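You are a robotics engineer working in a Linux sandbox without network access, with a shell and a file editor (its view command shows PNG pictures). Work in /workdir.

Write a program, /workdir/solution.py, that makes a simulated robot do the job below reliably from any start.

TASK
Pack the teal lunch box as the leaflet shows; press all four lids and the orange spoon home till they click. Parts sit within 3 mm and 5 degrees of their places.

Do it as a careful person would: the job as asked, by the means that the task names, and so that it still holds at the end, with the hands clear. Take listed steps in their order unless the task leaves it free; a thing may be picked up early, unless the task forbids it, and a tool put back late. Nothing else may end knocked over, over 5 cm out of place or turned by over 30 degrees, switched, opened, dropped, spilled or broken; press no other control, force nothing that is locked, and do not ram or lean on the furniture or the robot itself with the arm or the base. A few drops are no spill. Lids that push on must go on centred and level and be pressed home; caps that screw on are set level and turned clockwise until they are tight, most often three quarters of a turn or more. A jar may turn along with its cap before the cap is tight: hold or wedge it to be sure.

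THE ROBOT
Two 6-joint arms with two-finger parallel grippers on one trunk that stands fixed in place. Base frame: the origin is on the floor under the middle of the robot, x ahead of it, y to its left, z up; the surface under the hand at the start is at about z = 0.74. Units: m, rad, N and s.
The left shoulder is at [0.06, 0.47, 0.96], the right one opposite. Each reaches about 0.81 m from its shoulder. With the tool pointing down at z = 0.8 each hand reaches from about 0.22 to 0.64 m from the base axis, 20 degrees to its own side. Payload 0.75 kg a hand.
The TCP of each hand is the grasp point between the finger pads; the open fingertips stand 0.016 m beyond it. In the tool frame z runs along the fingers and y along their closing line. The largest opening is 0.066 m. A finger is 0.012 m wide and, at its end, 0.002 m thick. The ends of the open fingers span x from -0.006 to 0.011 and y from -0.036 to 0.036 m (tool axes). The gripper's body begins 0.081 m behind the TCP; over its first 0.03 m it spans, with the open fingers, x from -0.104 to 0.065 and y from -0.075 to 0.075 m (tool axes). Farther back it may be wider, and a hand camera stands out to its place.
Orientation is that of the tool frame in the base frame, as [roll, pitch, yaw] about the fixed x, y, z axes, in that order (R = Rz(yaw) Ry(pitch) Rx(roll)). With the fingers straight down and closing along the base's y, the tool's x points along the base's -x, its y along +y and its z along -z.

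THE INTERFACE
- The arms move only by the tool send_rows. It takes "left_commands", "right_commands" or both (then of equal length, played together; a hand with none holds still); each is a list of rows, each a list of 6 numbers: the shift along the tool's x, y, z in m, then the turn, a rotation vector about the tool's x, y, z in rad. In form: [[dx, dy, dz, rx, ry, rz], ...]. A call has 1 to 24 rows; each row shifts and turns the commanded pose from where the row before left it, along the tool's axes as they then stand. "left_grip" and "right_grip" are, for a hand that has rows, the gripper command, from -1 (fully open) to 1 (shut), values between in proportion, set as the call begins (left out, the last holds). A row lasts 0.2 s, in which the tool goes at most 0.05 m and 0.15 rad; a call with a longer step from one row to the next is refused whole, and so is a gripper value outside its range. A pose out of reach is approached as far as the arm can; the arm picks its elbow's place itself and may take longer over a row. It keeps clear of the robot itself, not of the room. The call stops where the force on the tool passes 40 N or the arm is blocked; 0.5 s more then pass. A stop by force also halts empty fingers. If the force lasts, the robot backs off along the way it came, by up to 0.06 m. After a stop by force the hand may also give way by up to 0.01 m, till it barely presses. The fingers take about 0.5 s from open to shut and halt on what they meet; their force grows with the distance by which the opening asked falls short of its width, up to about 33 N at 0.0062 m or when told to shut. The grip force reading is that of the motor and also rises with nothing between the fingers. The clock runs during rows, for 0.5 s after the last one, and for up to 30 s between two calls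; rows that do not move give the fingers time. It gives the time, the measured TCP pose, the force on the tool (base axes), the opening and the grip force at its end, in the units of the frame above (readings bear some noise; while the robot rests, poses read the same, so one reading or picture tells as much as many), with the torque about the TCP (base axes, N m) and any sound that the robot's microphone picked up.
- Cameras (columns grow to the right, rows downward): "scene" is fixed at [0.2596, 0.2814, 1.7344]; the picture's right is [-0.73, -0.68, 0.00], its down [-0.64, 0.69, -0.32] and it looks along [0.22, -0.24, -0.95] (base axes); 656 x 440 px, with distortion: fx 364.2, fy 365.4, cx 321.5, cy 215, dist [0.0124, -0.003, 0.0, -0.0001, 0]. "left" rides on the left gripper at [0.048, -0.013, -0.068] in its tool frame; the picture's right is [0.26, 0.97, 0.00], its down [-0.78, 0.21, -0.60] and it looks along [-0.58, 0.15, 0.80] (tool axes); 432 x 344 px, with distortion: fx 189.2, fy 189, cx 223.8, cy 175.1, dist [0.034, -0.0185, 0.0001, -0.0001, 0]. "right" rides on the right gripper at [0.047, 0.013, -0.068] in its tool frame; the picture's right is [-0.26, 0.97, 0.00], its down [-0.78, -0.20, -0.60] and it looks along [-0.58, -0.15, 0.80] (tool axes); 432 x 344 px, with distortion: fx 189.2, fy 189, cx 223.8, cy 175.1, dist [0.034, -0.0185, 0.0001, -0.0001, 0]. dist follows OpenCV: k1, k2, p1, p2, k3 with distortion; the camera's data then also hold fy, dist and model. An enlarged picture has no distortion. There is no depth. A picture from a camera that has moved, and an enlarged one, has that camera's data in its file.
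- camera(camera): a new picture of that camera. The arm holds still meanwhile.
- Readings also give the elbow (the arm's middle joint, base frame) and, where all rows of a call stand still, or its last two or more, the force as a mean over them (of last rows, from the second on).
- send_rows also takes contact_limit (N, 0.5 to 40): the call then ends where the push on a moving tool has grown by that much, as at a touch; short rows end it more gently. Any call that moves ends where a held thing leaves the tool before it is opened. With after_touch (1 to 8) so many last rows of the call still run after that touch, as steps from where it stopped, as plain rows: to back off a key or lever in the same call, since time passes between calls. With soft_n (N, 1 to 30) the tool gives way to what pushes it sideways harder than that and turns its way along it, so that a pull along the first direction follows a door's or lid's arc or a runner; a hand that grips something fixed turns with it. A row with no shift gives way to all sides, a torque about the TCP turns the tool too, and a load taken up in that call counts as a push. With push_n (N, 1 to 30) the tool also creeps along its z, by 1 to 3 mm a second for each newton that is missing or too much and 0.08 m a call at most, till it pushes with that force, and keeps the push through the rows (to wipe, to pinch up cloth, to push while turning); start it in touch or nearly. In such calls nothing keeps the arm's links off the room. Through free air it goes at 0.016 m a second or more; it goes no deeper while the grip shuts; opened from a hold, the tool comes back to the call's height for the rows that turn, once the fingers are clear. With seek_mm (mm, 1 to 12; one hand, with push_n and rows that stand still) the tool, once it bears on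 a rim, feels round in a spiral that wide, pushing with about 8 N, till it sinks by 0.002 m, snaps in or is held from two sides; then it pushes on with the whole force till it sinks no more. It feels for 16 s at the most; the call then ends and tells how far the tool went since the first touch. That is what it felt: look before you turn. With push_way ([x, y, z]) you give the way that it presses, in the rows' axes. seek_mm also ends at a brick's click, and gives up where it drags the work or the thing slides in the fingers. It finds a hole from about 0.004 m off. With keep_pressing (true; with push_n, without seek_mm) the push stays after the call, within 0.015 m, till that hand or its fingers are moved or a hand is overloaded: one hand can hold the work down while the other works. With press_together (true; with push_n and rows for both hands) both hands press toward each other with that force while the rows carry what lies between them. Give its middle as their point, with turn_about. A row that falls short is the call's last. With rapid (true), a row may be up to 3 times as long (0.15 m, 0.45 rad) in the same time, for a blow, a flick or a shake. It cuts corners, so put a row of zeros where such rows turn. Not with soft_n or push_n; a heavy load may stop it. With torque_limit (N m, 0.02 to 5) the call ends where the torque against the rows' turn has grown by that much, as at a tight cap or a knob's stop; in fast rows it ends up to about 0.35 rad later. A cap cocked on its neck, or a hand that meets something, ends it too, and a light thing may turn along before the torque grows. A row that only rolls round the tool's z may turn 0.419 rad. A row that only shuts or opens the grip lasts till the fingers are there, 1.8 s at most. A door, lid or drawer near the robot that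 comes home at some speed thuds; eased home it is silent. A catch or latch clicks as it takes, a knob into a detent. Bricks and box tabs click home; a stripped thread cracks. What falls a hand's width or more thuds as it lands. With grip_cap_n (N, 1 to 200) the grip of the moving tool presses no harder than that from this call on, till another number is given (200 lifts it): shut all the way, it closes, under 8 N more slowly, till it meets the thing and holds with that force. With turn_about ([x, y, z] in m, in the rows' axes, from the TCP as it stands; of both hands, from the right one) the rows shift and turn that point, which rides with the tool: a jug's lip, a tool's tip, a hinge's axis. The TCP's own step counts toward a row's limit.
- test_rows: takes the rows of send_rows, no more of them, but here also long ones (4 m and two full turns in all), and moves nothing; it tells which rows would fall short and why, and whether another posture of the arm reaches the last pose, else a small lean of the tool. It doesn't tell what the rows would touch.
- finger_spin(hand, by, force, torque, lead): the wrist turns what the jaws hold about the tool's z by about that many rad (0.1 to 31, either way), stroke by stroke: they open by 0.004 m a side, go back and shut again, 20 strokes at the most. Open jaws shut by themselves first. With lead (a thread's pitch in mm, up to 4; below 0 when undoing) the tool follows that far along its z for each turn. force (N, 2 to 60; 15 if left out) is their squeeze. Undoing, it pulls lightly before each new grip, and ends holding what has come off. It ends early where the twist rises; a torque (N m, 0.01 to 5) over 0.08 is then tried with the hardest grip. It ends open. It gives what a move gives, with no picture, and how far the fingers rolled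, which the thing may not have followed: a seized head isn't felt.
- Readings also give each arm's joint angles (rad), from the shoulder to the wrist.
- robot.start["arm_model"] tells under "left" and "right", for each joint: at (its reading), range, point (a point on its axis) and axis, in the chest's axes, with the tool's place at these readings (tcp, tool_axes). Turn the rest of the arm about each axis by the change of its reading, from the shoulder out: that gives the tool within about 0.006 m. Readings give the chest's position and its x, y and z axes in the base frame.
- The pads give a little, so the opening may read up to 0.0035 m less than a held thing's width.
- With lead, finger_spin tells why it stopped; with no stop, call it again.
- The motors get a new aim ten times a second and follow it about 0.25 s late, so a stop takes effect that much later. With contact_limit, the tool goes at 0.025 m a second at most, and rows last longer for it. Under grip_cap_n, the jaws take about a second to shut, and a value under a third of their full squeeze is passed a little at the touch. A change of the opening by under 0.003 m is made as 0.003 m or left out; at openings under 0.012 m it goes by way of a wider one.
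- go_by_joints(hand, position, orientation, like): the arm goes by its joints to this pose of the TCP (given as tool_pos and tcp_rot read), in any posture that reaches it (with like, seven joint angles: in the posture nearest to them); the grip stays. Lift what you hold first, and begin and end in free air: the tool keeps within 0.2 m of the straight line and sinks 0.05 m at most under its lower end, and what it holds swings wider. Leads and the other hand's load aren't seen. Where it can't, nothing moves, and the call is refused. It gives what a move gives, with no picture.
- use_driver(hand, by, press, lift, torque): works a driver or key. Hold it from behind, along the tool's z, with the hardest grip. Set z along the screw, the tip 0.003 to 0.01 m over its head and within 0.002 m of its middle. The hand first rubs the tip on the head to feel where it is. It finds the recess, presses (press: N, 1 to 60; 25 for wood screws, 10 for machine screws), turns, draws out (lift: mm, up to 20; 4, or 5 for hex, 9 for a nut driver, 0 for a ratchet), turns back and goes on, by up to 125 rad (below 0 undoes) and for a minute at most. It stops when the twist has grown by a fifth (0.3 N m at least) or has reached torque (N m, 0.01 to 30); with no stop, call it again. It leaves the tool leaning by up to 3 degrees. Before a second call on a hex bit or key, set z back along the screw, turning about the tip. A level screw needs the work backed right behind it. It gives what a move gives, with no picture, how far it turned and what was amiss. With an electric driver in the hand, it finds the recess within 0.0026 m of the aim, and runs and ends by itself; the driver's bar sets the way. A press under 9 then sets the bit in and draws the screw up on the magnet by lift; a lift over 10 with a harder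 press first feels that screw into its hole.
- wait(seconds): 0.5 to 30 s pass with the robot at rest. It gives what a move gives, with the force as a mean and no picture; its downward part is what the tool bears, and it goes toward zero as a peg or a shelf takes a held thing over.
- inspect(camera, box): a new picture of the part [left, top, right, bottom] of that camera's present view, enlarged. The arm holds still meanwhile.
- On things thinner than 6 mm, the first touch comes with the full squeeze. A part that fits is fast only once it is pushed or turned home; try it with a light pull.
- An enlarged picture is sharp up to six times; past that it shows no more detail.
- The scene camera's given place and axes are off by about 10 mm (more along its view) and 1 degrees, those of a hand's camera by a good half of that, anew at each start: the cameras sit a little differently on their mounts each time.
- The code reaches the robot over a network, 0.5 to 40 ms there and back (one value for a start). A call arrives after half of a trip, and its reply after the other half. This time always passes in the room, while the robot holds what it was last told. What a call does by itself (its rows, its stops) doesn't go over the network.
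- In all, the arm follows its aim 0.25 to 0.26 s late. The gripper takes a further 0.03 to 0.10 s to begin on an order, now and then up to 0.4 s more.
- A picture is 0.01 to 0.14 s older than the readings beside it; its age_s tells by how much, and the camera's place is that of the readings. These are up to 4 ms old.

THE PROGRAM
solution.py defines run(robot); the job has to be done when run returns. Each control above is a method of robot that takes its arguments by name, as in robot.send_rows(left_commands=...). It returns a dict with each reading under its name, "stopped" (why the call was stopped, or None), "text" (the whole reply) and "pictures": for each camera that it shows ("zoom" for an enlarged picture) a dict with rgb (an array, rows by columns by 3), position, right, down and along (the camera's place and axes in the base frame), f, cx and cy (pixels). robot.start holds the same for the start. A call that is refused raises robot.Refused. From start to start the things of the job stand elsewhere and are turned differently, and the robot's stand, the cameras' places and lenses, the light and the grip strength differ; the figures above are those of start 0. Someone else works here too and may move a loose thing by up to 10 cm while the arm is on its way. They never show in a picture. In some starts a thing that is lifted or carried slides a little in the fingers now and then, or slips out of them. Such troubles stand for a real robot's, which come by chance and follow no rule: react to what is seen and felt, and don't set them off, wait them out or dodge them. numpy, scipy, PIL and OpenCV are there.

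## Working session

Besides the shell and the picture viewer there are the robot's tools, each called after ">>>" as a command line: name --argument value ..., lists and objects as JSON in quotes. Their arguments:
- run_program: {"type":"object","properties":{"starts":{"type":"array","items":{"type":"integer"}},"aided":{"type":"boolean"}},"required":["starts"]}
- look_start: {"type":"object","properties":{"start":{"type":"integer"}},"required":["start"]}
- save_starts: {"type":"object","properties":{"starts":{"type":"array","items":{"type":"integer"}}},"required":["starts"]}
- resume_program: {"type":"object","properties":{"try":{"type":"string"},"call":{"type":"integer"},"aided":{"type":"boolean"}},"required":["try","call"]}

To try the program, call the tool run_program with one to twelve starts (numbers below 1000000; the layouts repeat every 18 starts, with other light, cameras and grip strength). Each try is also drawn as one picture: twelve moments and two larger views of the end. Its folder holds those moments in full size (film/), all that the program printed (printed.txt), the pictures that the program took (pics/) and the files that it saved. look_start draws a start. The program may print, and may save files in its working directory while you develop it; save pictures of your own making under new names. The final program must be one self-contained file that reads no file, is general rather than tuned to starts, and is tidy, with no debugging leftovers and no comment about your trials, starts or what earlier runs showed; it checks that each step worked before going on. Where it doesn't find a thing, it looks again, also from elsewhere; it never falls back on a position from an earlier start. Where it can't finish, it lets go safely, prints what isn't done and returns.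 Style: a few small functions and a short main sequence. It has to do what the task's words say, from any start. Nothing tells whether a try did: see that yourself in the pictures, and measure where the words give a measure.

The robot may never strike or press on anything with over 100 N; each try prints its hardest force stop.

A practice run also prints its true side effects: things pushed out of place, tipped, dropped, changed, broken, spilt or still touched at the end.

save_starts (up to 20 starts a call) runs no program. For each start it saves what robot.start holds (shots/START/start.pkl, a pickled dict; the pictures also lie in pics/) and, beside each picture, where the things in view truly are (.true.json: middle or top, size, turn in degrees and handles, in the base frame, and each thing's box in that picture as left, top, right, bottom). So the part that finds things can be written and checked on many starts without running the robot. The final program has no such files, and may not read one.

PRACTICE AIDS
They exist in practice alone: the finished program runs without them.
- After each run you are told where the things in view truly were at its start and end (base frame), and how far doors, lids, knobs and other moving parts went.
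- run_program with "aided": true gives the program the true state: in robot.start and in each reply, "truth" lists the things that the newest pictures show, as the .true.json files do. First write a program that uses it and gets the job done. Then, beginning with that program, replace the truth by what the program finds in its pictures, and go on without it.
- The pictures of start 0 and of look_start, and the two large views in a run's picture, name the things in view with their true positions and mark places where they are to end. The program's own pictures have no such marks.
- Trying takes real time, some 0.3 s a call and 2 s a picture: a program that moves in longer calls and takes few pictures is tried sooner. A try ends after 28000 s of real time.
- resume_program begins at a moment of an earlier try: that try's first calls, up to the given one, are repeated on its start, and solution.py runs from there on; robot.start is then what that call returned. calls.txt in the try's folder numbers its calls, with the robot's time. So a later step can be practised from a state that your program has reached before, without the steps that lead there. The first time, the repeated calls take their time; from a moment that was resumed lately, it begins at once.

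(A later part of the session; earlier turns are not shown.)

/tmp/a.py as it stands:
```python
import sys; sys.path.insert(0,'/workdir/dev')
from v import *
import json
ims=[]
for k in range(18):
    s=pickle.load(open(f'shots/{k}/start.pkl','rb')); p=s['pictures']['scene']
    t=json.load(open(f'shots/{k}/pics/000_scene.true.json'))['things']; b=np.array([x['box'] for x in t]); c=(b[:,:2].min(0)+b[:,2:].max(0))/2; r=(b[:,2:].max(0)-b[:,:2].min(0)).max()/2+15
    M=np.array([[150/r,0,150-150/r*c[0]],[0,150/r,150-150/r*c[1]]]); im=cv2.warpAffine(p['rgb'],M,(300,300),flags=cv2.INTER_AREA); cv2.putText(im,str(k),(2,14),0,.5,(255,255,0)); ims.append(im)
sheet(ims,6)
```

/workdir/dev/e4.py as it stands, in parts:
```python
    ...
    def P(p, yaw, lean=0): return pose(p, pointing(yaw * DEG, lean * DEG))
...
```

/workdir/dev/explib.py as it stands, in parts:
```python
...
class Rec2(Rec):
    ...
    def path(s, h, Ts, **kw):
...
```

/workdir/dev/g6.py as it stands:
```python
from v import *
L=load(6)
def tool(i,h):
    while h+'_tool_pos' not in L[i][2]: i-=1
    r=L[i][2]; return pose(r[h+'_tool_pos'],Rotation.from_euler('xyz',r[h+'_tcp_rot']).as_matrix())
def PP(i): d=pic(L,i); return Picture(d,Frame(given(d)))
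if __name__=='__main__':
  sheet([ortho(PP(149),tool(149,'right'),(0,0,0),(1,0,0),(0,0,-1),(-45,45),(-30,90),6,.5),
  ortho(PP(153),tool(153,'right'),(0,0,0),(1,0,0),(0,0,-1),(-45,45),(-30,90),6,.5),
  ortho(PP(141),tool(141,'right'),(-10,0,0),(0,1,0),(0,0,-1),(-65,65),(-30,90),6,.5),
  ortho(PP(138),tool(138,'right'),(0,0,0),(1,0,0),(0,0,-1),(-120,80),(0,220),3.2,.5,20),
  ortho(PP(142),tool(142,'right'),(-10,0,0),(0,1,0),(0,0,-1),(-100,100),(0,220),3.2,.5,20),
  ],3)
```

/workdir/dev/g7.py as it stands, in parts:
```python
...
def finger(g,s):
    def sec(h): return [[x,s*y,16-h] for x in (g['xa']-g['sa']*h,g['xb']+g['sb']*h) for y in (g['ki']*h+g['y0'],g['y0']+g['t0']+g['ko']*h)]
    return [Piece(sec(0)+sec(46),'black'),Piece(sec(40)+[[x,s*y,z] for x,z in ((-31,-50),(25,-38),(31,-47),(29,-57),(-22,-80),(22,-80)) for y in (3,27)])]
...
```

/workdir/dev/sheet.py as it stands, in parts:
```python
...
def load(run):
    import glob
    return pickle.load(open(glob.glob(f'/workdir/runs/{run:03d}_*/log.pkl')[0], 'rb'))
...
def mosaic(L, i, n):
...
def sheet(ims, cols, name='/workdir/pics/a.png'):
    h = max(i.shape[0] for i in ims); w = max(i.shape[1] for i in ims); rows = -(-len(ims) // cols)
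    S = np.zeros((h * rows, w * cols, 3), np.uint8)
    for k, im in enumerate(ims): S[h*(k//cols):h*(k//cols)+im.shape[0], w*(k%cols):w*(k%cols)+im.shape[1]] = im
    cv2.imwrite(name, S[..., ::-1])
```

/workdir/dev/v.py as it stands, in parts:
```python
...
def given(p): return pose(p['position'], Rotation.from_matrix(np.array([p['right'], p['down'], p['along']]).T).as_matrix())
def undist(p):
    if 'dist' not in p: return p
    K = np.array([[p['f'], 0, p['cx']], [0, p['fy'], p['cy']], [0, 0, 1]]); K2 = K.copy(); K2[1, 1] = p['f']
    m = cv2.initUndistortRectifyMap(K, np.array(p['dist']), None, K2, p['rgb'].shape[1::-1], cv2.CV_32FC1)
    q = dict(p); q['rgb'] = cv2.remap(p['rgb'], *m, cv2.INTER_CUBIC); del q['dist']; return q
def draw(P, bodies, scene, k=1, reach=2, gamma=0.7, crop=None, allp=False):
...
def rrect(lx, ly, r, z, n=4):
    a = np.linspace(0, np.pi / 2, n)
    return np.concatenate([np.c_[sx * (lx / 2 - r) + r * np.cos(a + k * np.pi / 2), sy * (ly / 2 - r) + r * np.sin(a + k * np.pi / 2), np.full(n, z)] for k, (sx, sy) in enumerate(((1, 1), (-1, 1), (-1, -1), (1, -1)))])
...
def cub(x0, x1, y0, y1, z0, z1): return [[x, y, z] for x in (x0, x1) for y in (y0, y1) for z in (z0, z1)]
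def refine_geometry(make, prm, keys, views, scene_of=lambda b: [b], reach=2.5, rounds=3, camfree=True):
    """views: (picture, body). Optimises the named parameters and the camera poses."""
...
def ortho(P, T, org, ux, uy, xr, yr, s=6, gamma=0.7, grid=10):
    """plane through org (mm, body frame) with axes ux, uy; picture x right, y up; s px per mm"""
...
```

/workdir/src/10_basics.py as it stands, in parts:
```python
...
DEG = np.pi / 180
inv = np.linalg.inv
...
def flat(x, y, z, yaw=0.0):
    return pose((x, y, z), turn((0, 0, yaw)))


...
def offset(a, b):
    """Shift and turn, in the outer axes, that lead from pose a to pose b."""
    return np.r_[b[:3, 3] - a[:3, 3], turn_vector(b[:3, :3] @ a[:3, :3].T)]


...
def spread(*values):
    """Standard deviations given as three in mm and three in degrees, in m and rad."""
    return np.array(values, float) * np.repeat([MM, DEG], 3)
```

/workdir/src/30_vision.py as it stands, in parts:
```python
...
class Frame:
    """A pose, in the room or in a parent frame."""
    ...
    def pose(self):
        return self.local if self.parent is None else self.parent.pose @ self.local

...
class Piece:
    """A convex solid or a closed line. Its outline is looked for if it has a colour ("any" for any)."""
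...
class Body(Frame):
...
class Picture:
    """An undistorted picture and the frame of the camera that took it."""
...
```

View /workdir/pics/a.png

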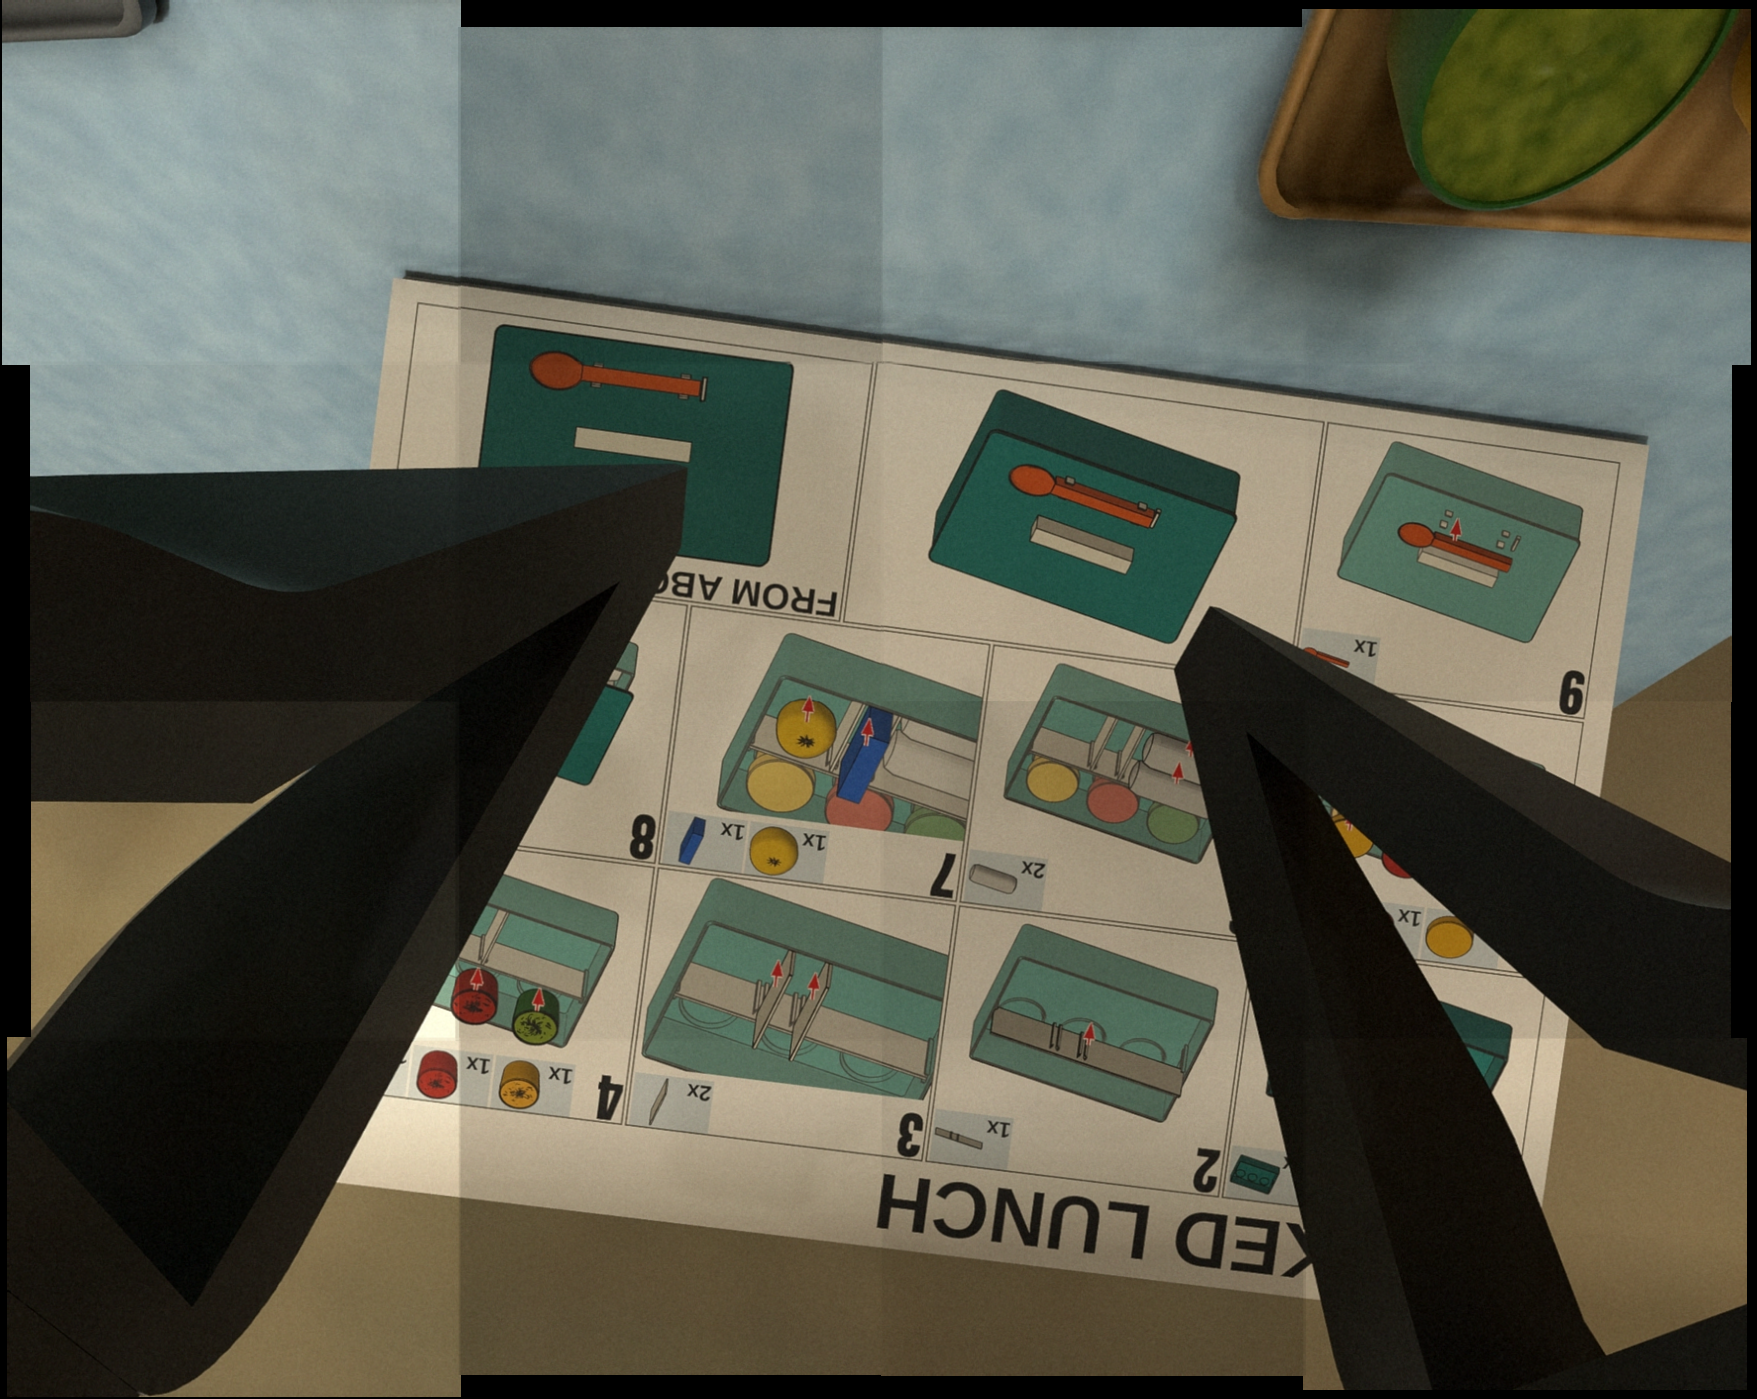

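```bash
cd /workdir; sed -i "s/for x in t\])/for x in t if 'box' in x])/" /tmp/a.py; cat > /workdir/p <<'EOF'
#!/bin/bash
# runs python from stdin with dev/v.py loaded; removes the old picture first
cd /workdir; rm -f pics/a.png; { echo "import sys; sys.path.insert(0,'/workdir/dev')"; cat; } > /tmp/a$$.py; OMP_NUM_THREADS=1 python3 /tmp/a$$.py; rm /tmp/a$$.py
EOF
chmod +x p; ./p < /tmp/a.py
```

```text
(no output)
```

View /workdir/pics/a.png

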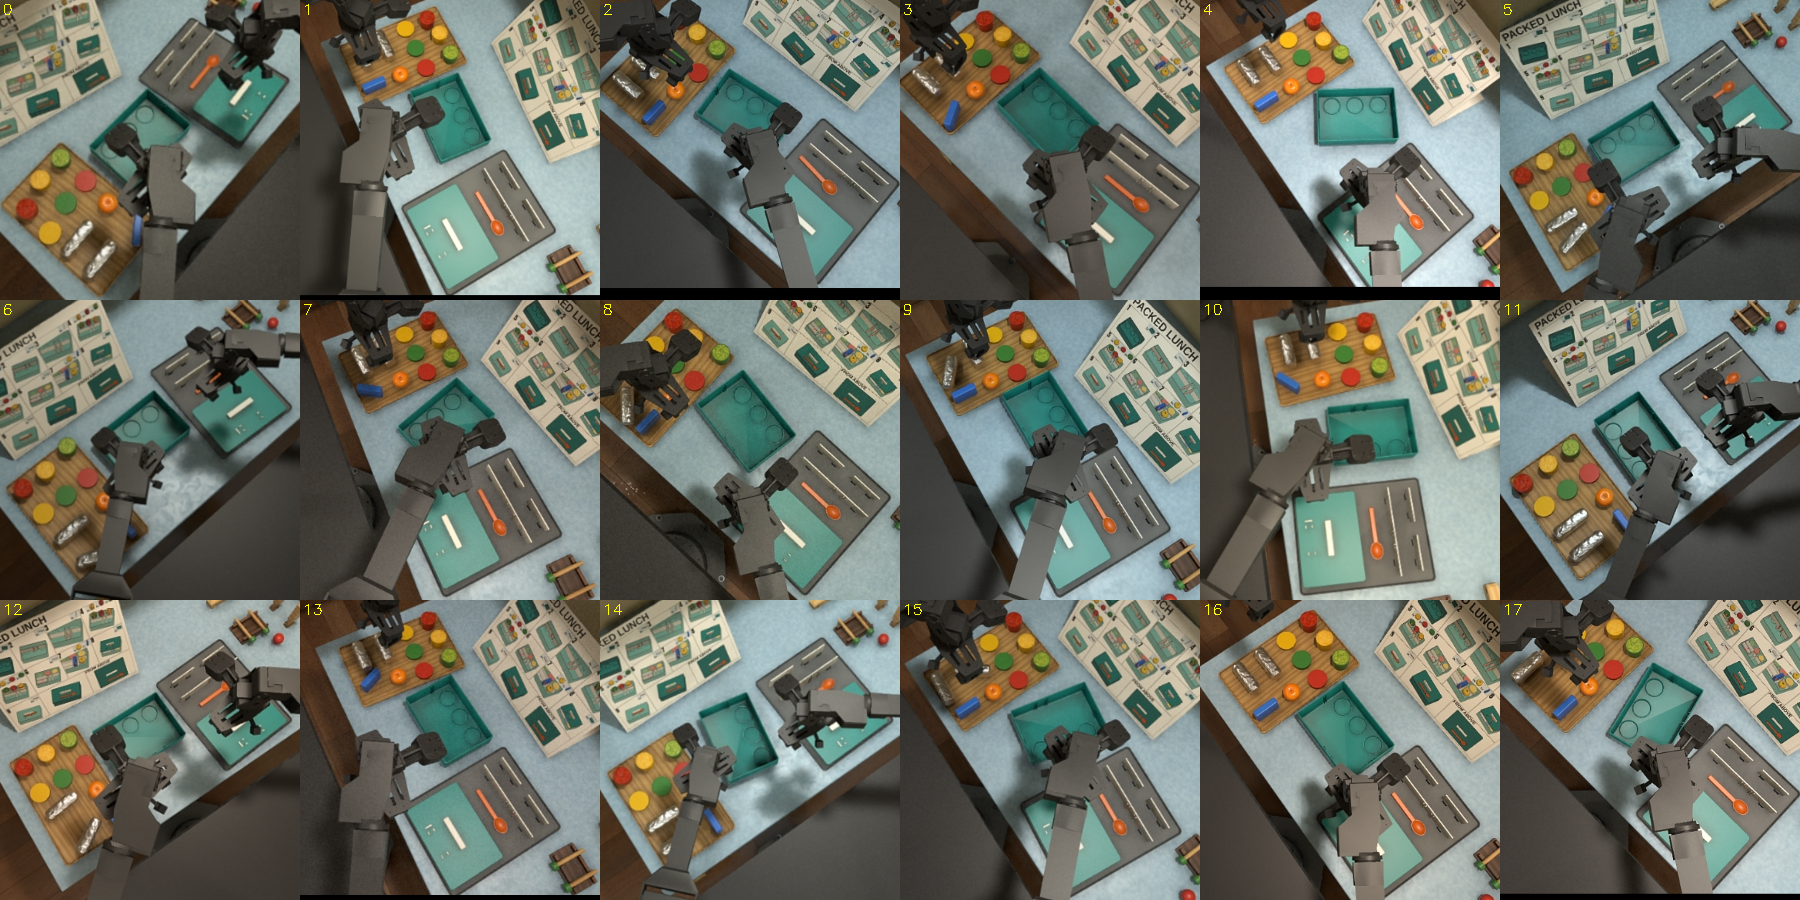

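```bash
cd /workdir; ./p <<'EOF'
from v import *
L=load(5)
ms=[(255*(mosaic(L,i,3)['rgb']/255)**.75).astype(np.uint8) for i in (67,78,89,102)]
sheet([cv2.resize(m,None,fx=.7,fy=.7,interpolation=cv2.INTER_AREA) for m in ms],2)
EOF
```

```text
(no output)
```

View /workdir/pics/a.png

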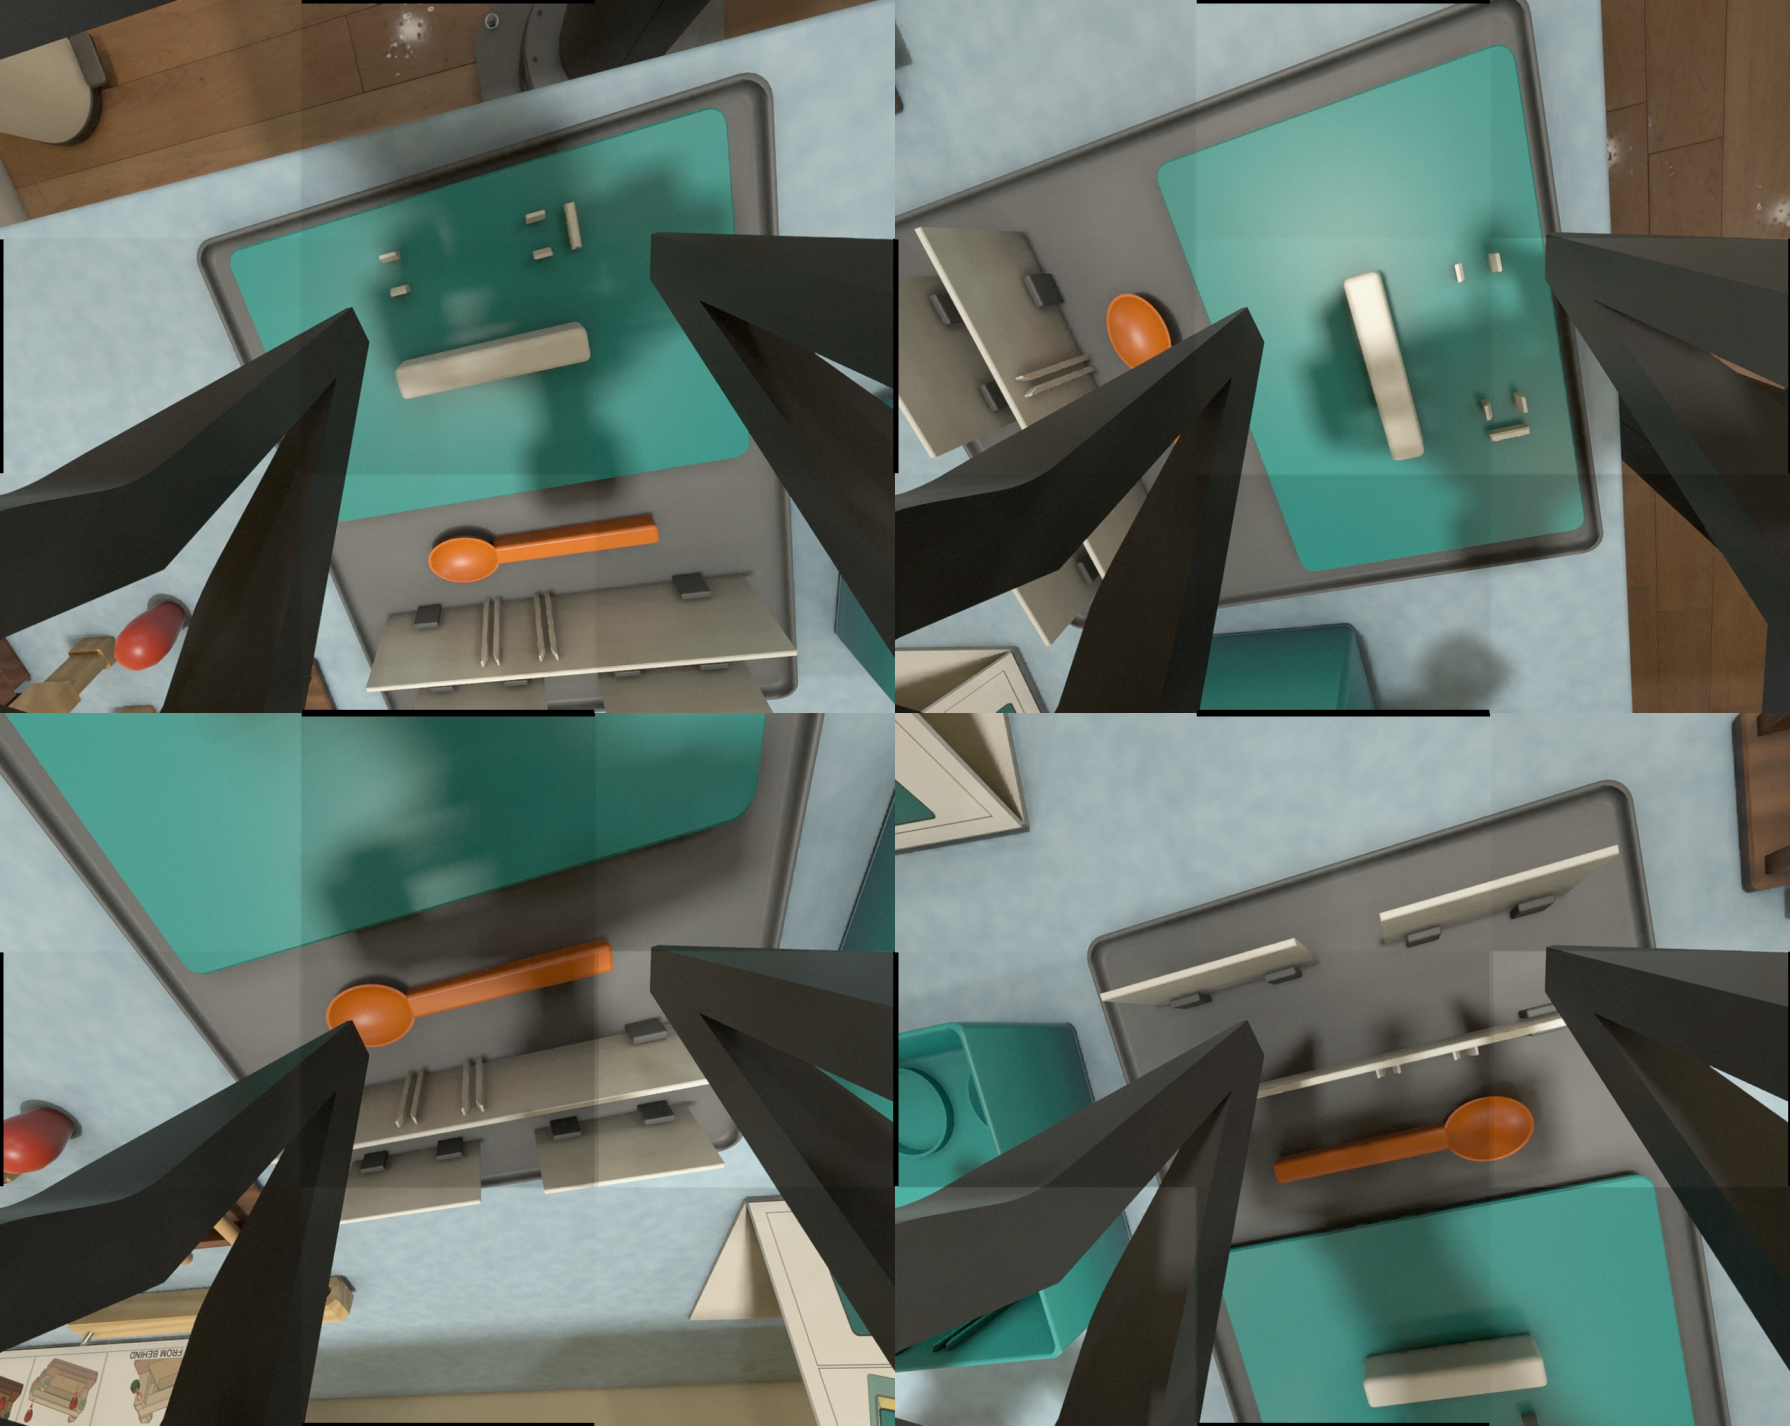

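```bash
cd /workdir; cat > dev/g8.py <<'EOF'
from v import *
L=load(5)
g=dict(pz=9,pt=3,r=8,hx=40,hy=6,hz=27,hc=0,LL=232,LW=162)
def lid(g):
    return [Piece(np.vstack([rrect(g['LL'],g['LW'],g['r'],g['pz']-.5),rrect(g['LL']-1,g['LW']-1,g['r']-.5,g['pz']),rrect(g['LL'],g['LW'],g['r'],g['pz']-g['pt']+.5)]),'teal'),
            Piece(np.vstack([rrect(2*g['hx'],2*g['hy'],2,g['pz']),rrect(2*g['hx'],2*g['hy'],2,g['hz']-2),rrect(2*g['hx']-1.2,2*g['hy']-1.2,1.4,g['hz']-.6),rrect(2*g['hx']-4,2*g['hy']-4,.1,g['hz'])])+[0,g['hc'],0],'cream')]
def plate(n): return [Piece(cub(-n/2,n/2,-1.5,1.5,0,46)),Piece([[-n/2,-1.5,46],[n/2,-1.5,46],[n/2,1.5,46],[-n/2,1.5,46]],'any',line=True)]
if __name__=='__main__':
    y=-87*DEG
    B=Body('lid',lid(g),flat(.339,-.243,.744,y))
    M=[mosaic(L,i,3) for i in (67,78,89,102)]; P=[Picture(m,Frame(given(m))) for m in M]
    D=[Body('long',plate(221),flat(.504,-.233,.744,y)),Body('s1',plate(86),flat(.555,-.170,.744,y)),Body('s2',plate(86),flat(.562,-.289,.744,y))]
    cams={p.camera:spread(10,10,10,3,3,3) for p in P}
    print(fit([(p,B) for p in P],cams,[B],(60,40,30,20,12,8,5,5)).values())
    for p,m in zip(P,M): print(offset(given(m),p.camera.pose)/spread(1,1,1,1,1,1))
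    refine_geometry(lid,g,['pz','r','hx','hy','hc'],[(p,B) for p in P],reach=8,rounds=3)
    refine_geometry(lid,g,['pz','pt','r','hx','hy','hc'],[(p,B) for p in P],reach=4,rounds=3)
    for p,m in zip(P,M): print(offset(given(m),p.camera.pose)/spread(1,1,1,1,1,1))
    sheet([cv2.resize(draw(p,[B]+D,[B]+D,1,3),None,fx=.6,fy=.6,interpolation=cv2.INTER_AREA) for p in P],2)
    pickle.dump([p.camera.pose for p in P],open('dev/cams5c.pkl','wb'))
EOF
./p < dev/g8.py
```

```text
dict_values([(np.float64(0.6753541076487252), np.int64(1192))])
[  2.87 -12.54  -3.71  -0.72   0.31   2.32]
[12.53  1.33 -2.12 -1.24  0.38  2.01]
[ 4.7  -8.73 -3.89 -2.25  0.47  1.89]
[-4.07 15.63 -1.05 -2.77 -1.25  2.31]
n 1843 med 0.133 {'pz': 8.81, 'r': 7.72, 'hx': 40.94, 'hy': 7.47, 'hc': 0.63}
n 1874 med 0.119 {'pz': 8.65, 'r': 7.68, 'hx': 42.39, 'hy': 7.45, 'hc': 0.6}
n 1933 med 0.124 {'pz': 8.58, 'r': 7.68, 'hx': 44.89, 'hy': 7.43, 'hc': 0.6}
n 1943 med 0.125 {'pz': 8.55, 'pt': 2.8, 'r': 7.7, 'hx': 44.91, 'hy': 7.45, 'hc': 0.57}
n 1937 med 0.119 {'pz': 8.63, 'pt': 3.0, 'r': 7.69, 'hx': 44.93, 'hy': 7.45, 'hc': 0.59}
n 1941 med 0.12 {'pz': 8.61, 'pt': 2.94, 'r': 7.69, 'hx': 44.93, 'hy': 7.45, 'hc': 0.58}
[  3.09 -12.7   -4.01  -0.69   0.36   2.33]
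[11.89  1.12 -2.63 -1.19  0.22  2.02]
[  4.21 -11.87  -3.63  -1.52   0.31   2.03]
[-0.05  9.15 -5.13 -1.7   0.11  1.71]
```

View /workdir/pics/a.png

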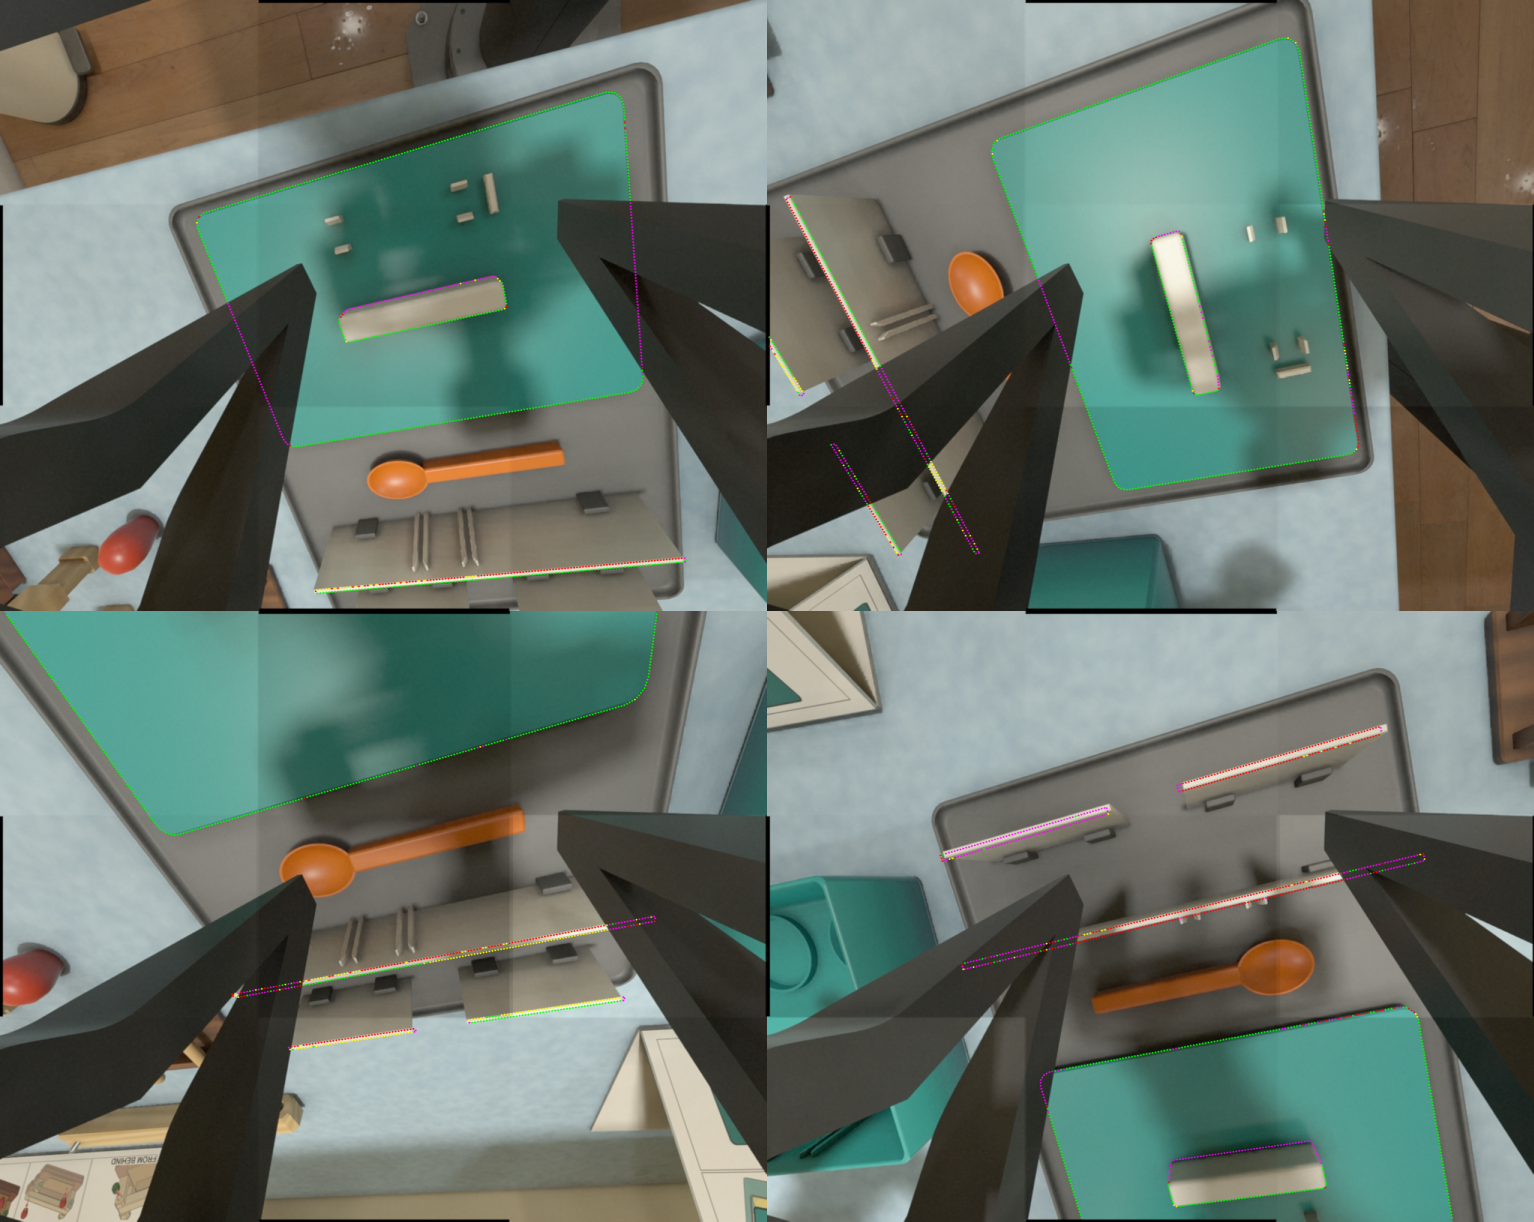

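```bash
cd /workdir; ./p <<'EOF'
from g8 import *
y=-87*DEG; C=pickle.load(open('dev/cams5c.pkl','rb'))
M=[mosaic(L,i,3) for i in (67,78,89,102)]; P=[Picture(m,Frame(c)) for m,c in zip(M,C)]
T=flat(.339,-.243,.744,y); S=flat(.458,-.236,.744,y); D=flat(.504,-.233,.744,y)
sheet([ortho(P[0],T,(0,0,18),(1,0,0),(0,1,0),(-70,70),(-72,-22),6),ortho(P[1],T,(0,0,18),(1,0,0),(0,1,0),(-70,70),(-72,-22),6),
ortho(P[0],T,(0,0,9),(1,0,0),(0,1,0),(-70,70),(-72,-22),6),ortho(P[1],T,(0,0,9),(1,0,0),(0,1,0),(-70,70),(-72,-22),6),
ortho(P[3],S,(0,0,10),(1,0,0),(0,1,0),(-70,70),(-25,25),6),ortho(P[0],S,(0,0,10),(1,0,0),(0,1,0),(-70,70),(-25,25),6),
ortho(P[0],D,(0,-3,0),(1,0,0),(0,0,1),(-20,120),(-2,48),6),ortho(P[3],D,(0,0,43),(1,0,0),(0,1,0),(-20,120),(-25,25),6)],2)
EOF
```

```text
(no output)
```

View /workdir/pics/a.png

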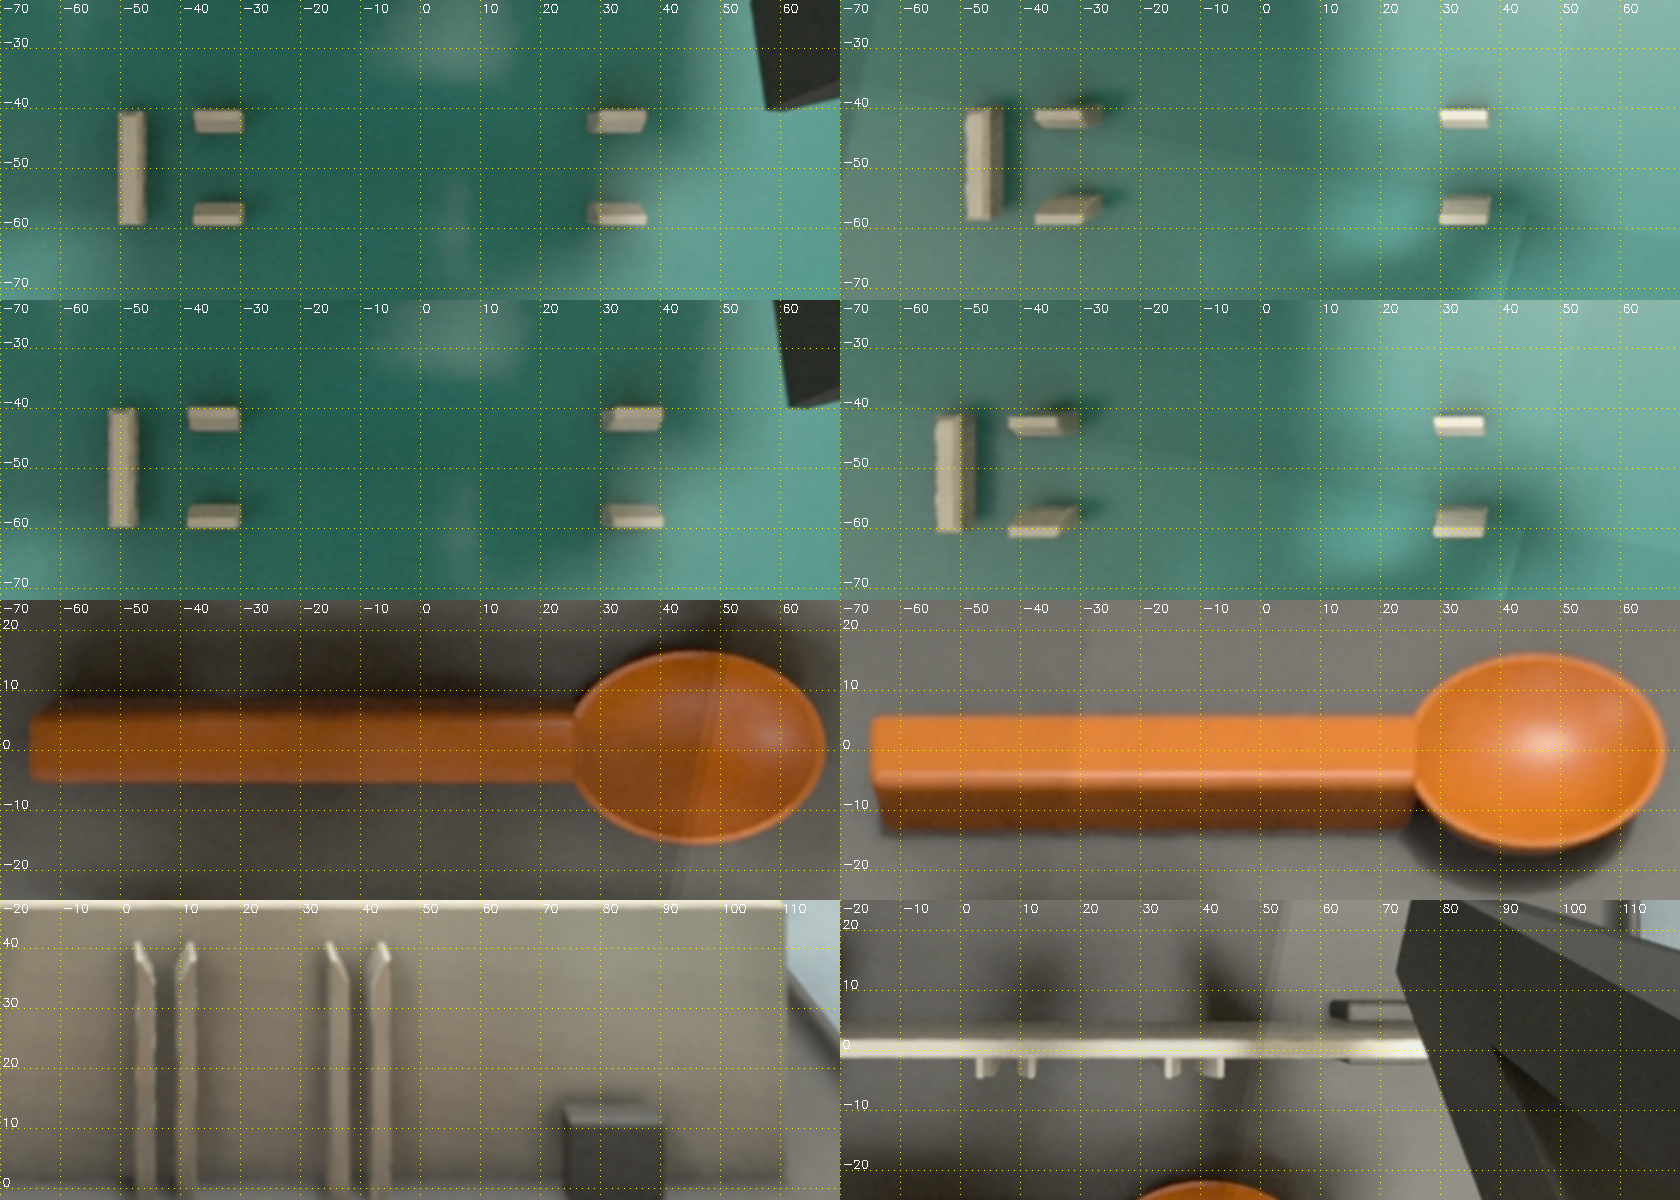

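```bash
cd /workdir
./p <<'EOF'
from g7 import *
U=spread(1,1,1,1,1,1); sets=[]
for h,ids in (('left',(105,106,108,109,111,112,114,115)),('right',(156,157,159,160,162,163,165,166))):
    m=inv(tool(0,h))@given(L[0][2]['pictures'][h]); items=[]
    for i in ids:
        j=i
        while h+'_grip_width' not in L[j][2]: j-=1
        items.append((pic(L,i),L[j][2][h+'_grip_width']))
    sets.append((h,m,items))
for k in range(18):
    s=pickle.load(open(f'shots/{k}/start.pkl','rb'))
    for h in ('left','right'):
        T=pose(s[h+'_tool_pos'],Rotation.from_euler('xyz',s[h+'_tcp_rot']).as_matrix())
        sets.append((h,inv(T)@given(s['pictures'][h]),[(undist(s['pictures'][h]),s[h+'_grip_width'])]))
pickle.dump(sets,open('dev/fingersets.pkl','wb'))
ims=[]
for h,m,items in sets[:2]:
    cam=Frame(m.copy()); V=[]
    for d,w in items:
        P=Picture(d,cam); V+=[(P,Body('f',finger(gf,s),pose((0,s*w/2,0)))) for s in (1,-1)]
    fit(V,{cam:spread(5,5,5,.5,.5,.5)},[],(16,12,8,5,3,2)); print(offset(m,cam.pose)/U)
    ims+= [draw(V[k][0],[V[k][1],V[k+1][1]],[V[k][1],V[k+1][1]],1.3,gamma=.45) for k in (0,6,10)]
sheet(ims,3)
print(np.array([s[1][:3,3] for s in sets[2::2]]).T*1000)
EOF
```

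```text
[-4.17 -1.16  3.88  0.64 -1.61 -0.1 ]
[-2.3  -9.67  8.58  0.34 -1.86  0.31]
[[ 47.21  47.14  46.99  48.29  49.01  49.19  47.21  47.22  47.32  47.98  47.42  47.33  48.15  48.33  47.35  47.98  48.1   47.02]
 [-13.06 -12.3  -11.83 -12.82 -12.5  -13.4  -12.97 -11.89 -13.36 -12.61 -12.7  -13.23 -12.56 -12.05 -12.76 -13.03 -11.68 -12.1 ]
 [-68.89 -68.75 -68.97 -68.68 -67.56 -66.96 -68.38 -68.78 -68.81 -68.61 -68.66 -68.76 -68.96 -68.63 -68.59 -68.71 -68.64 -68.76]]
```

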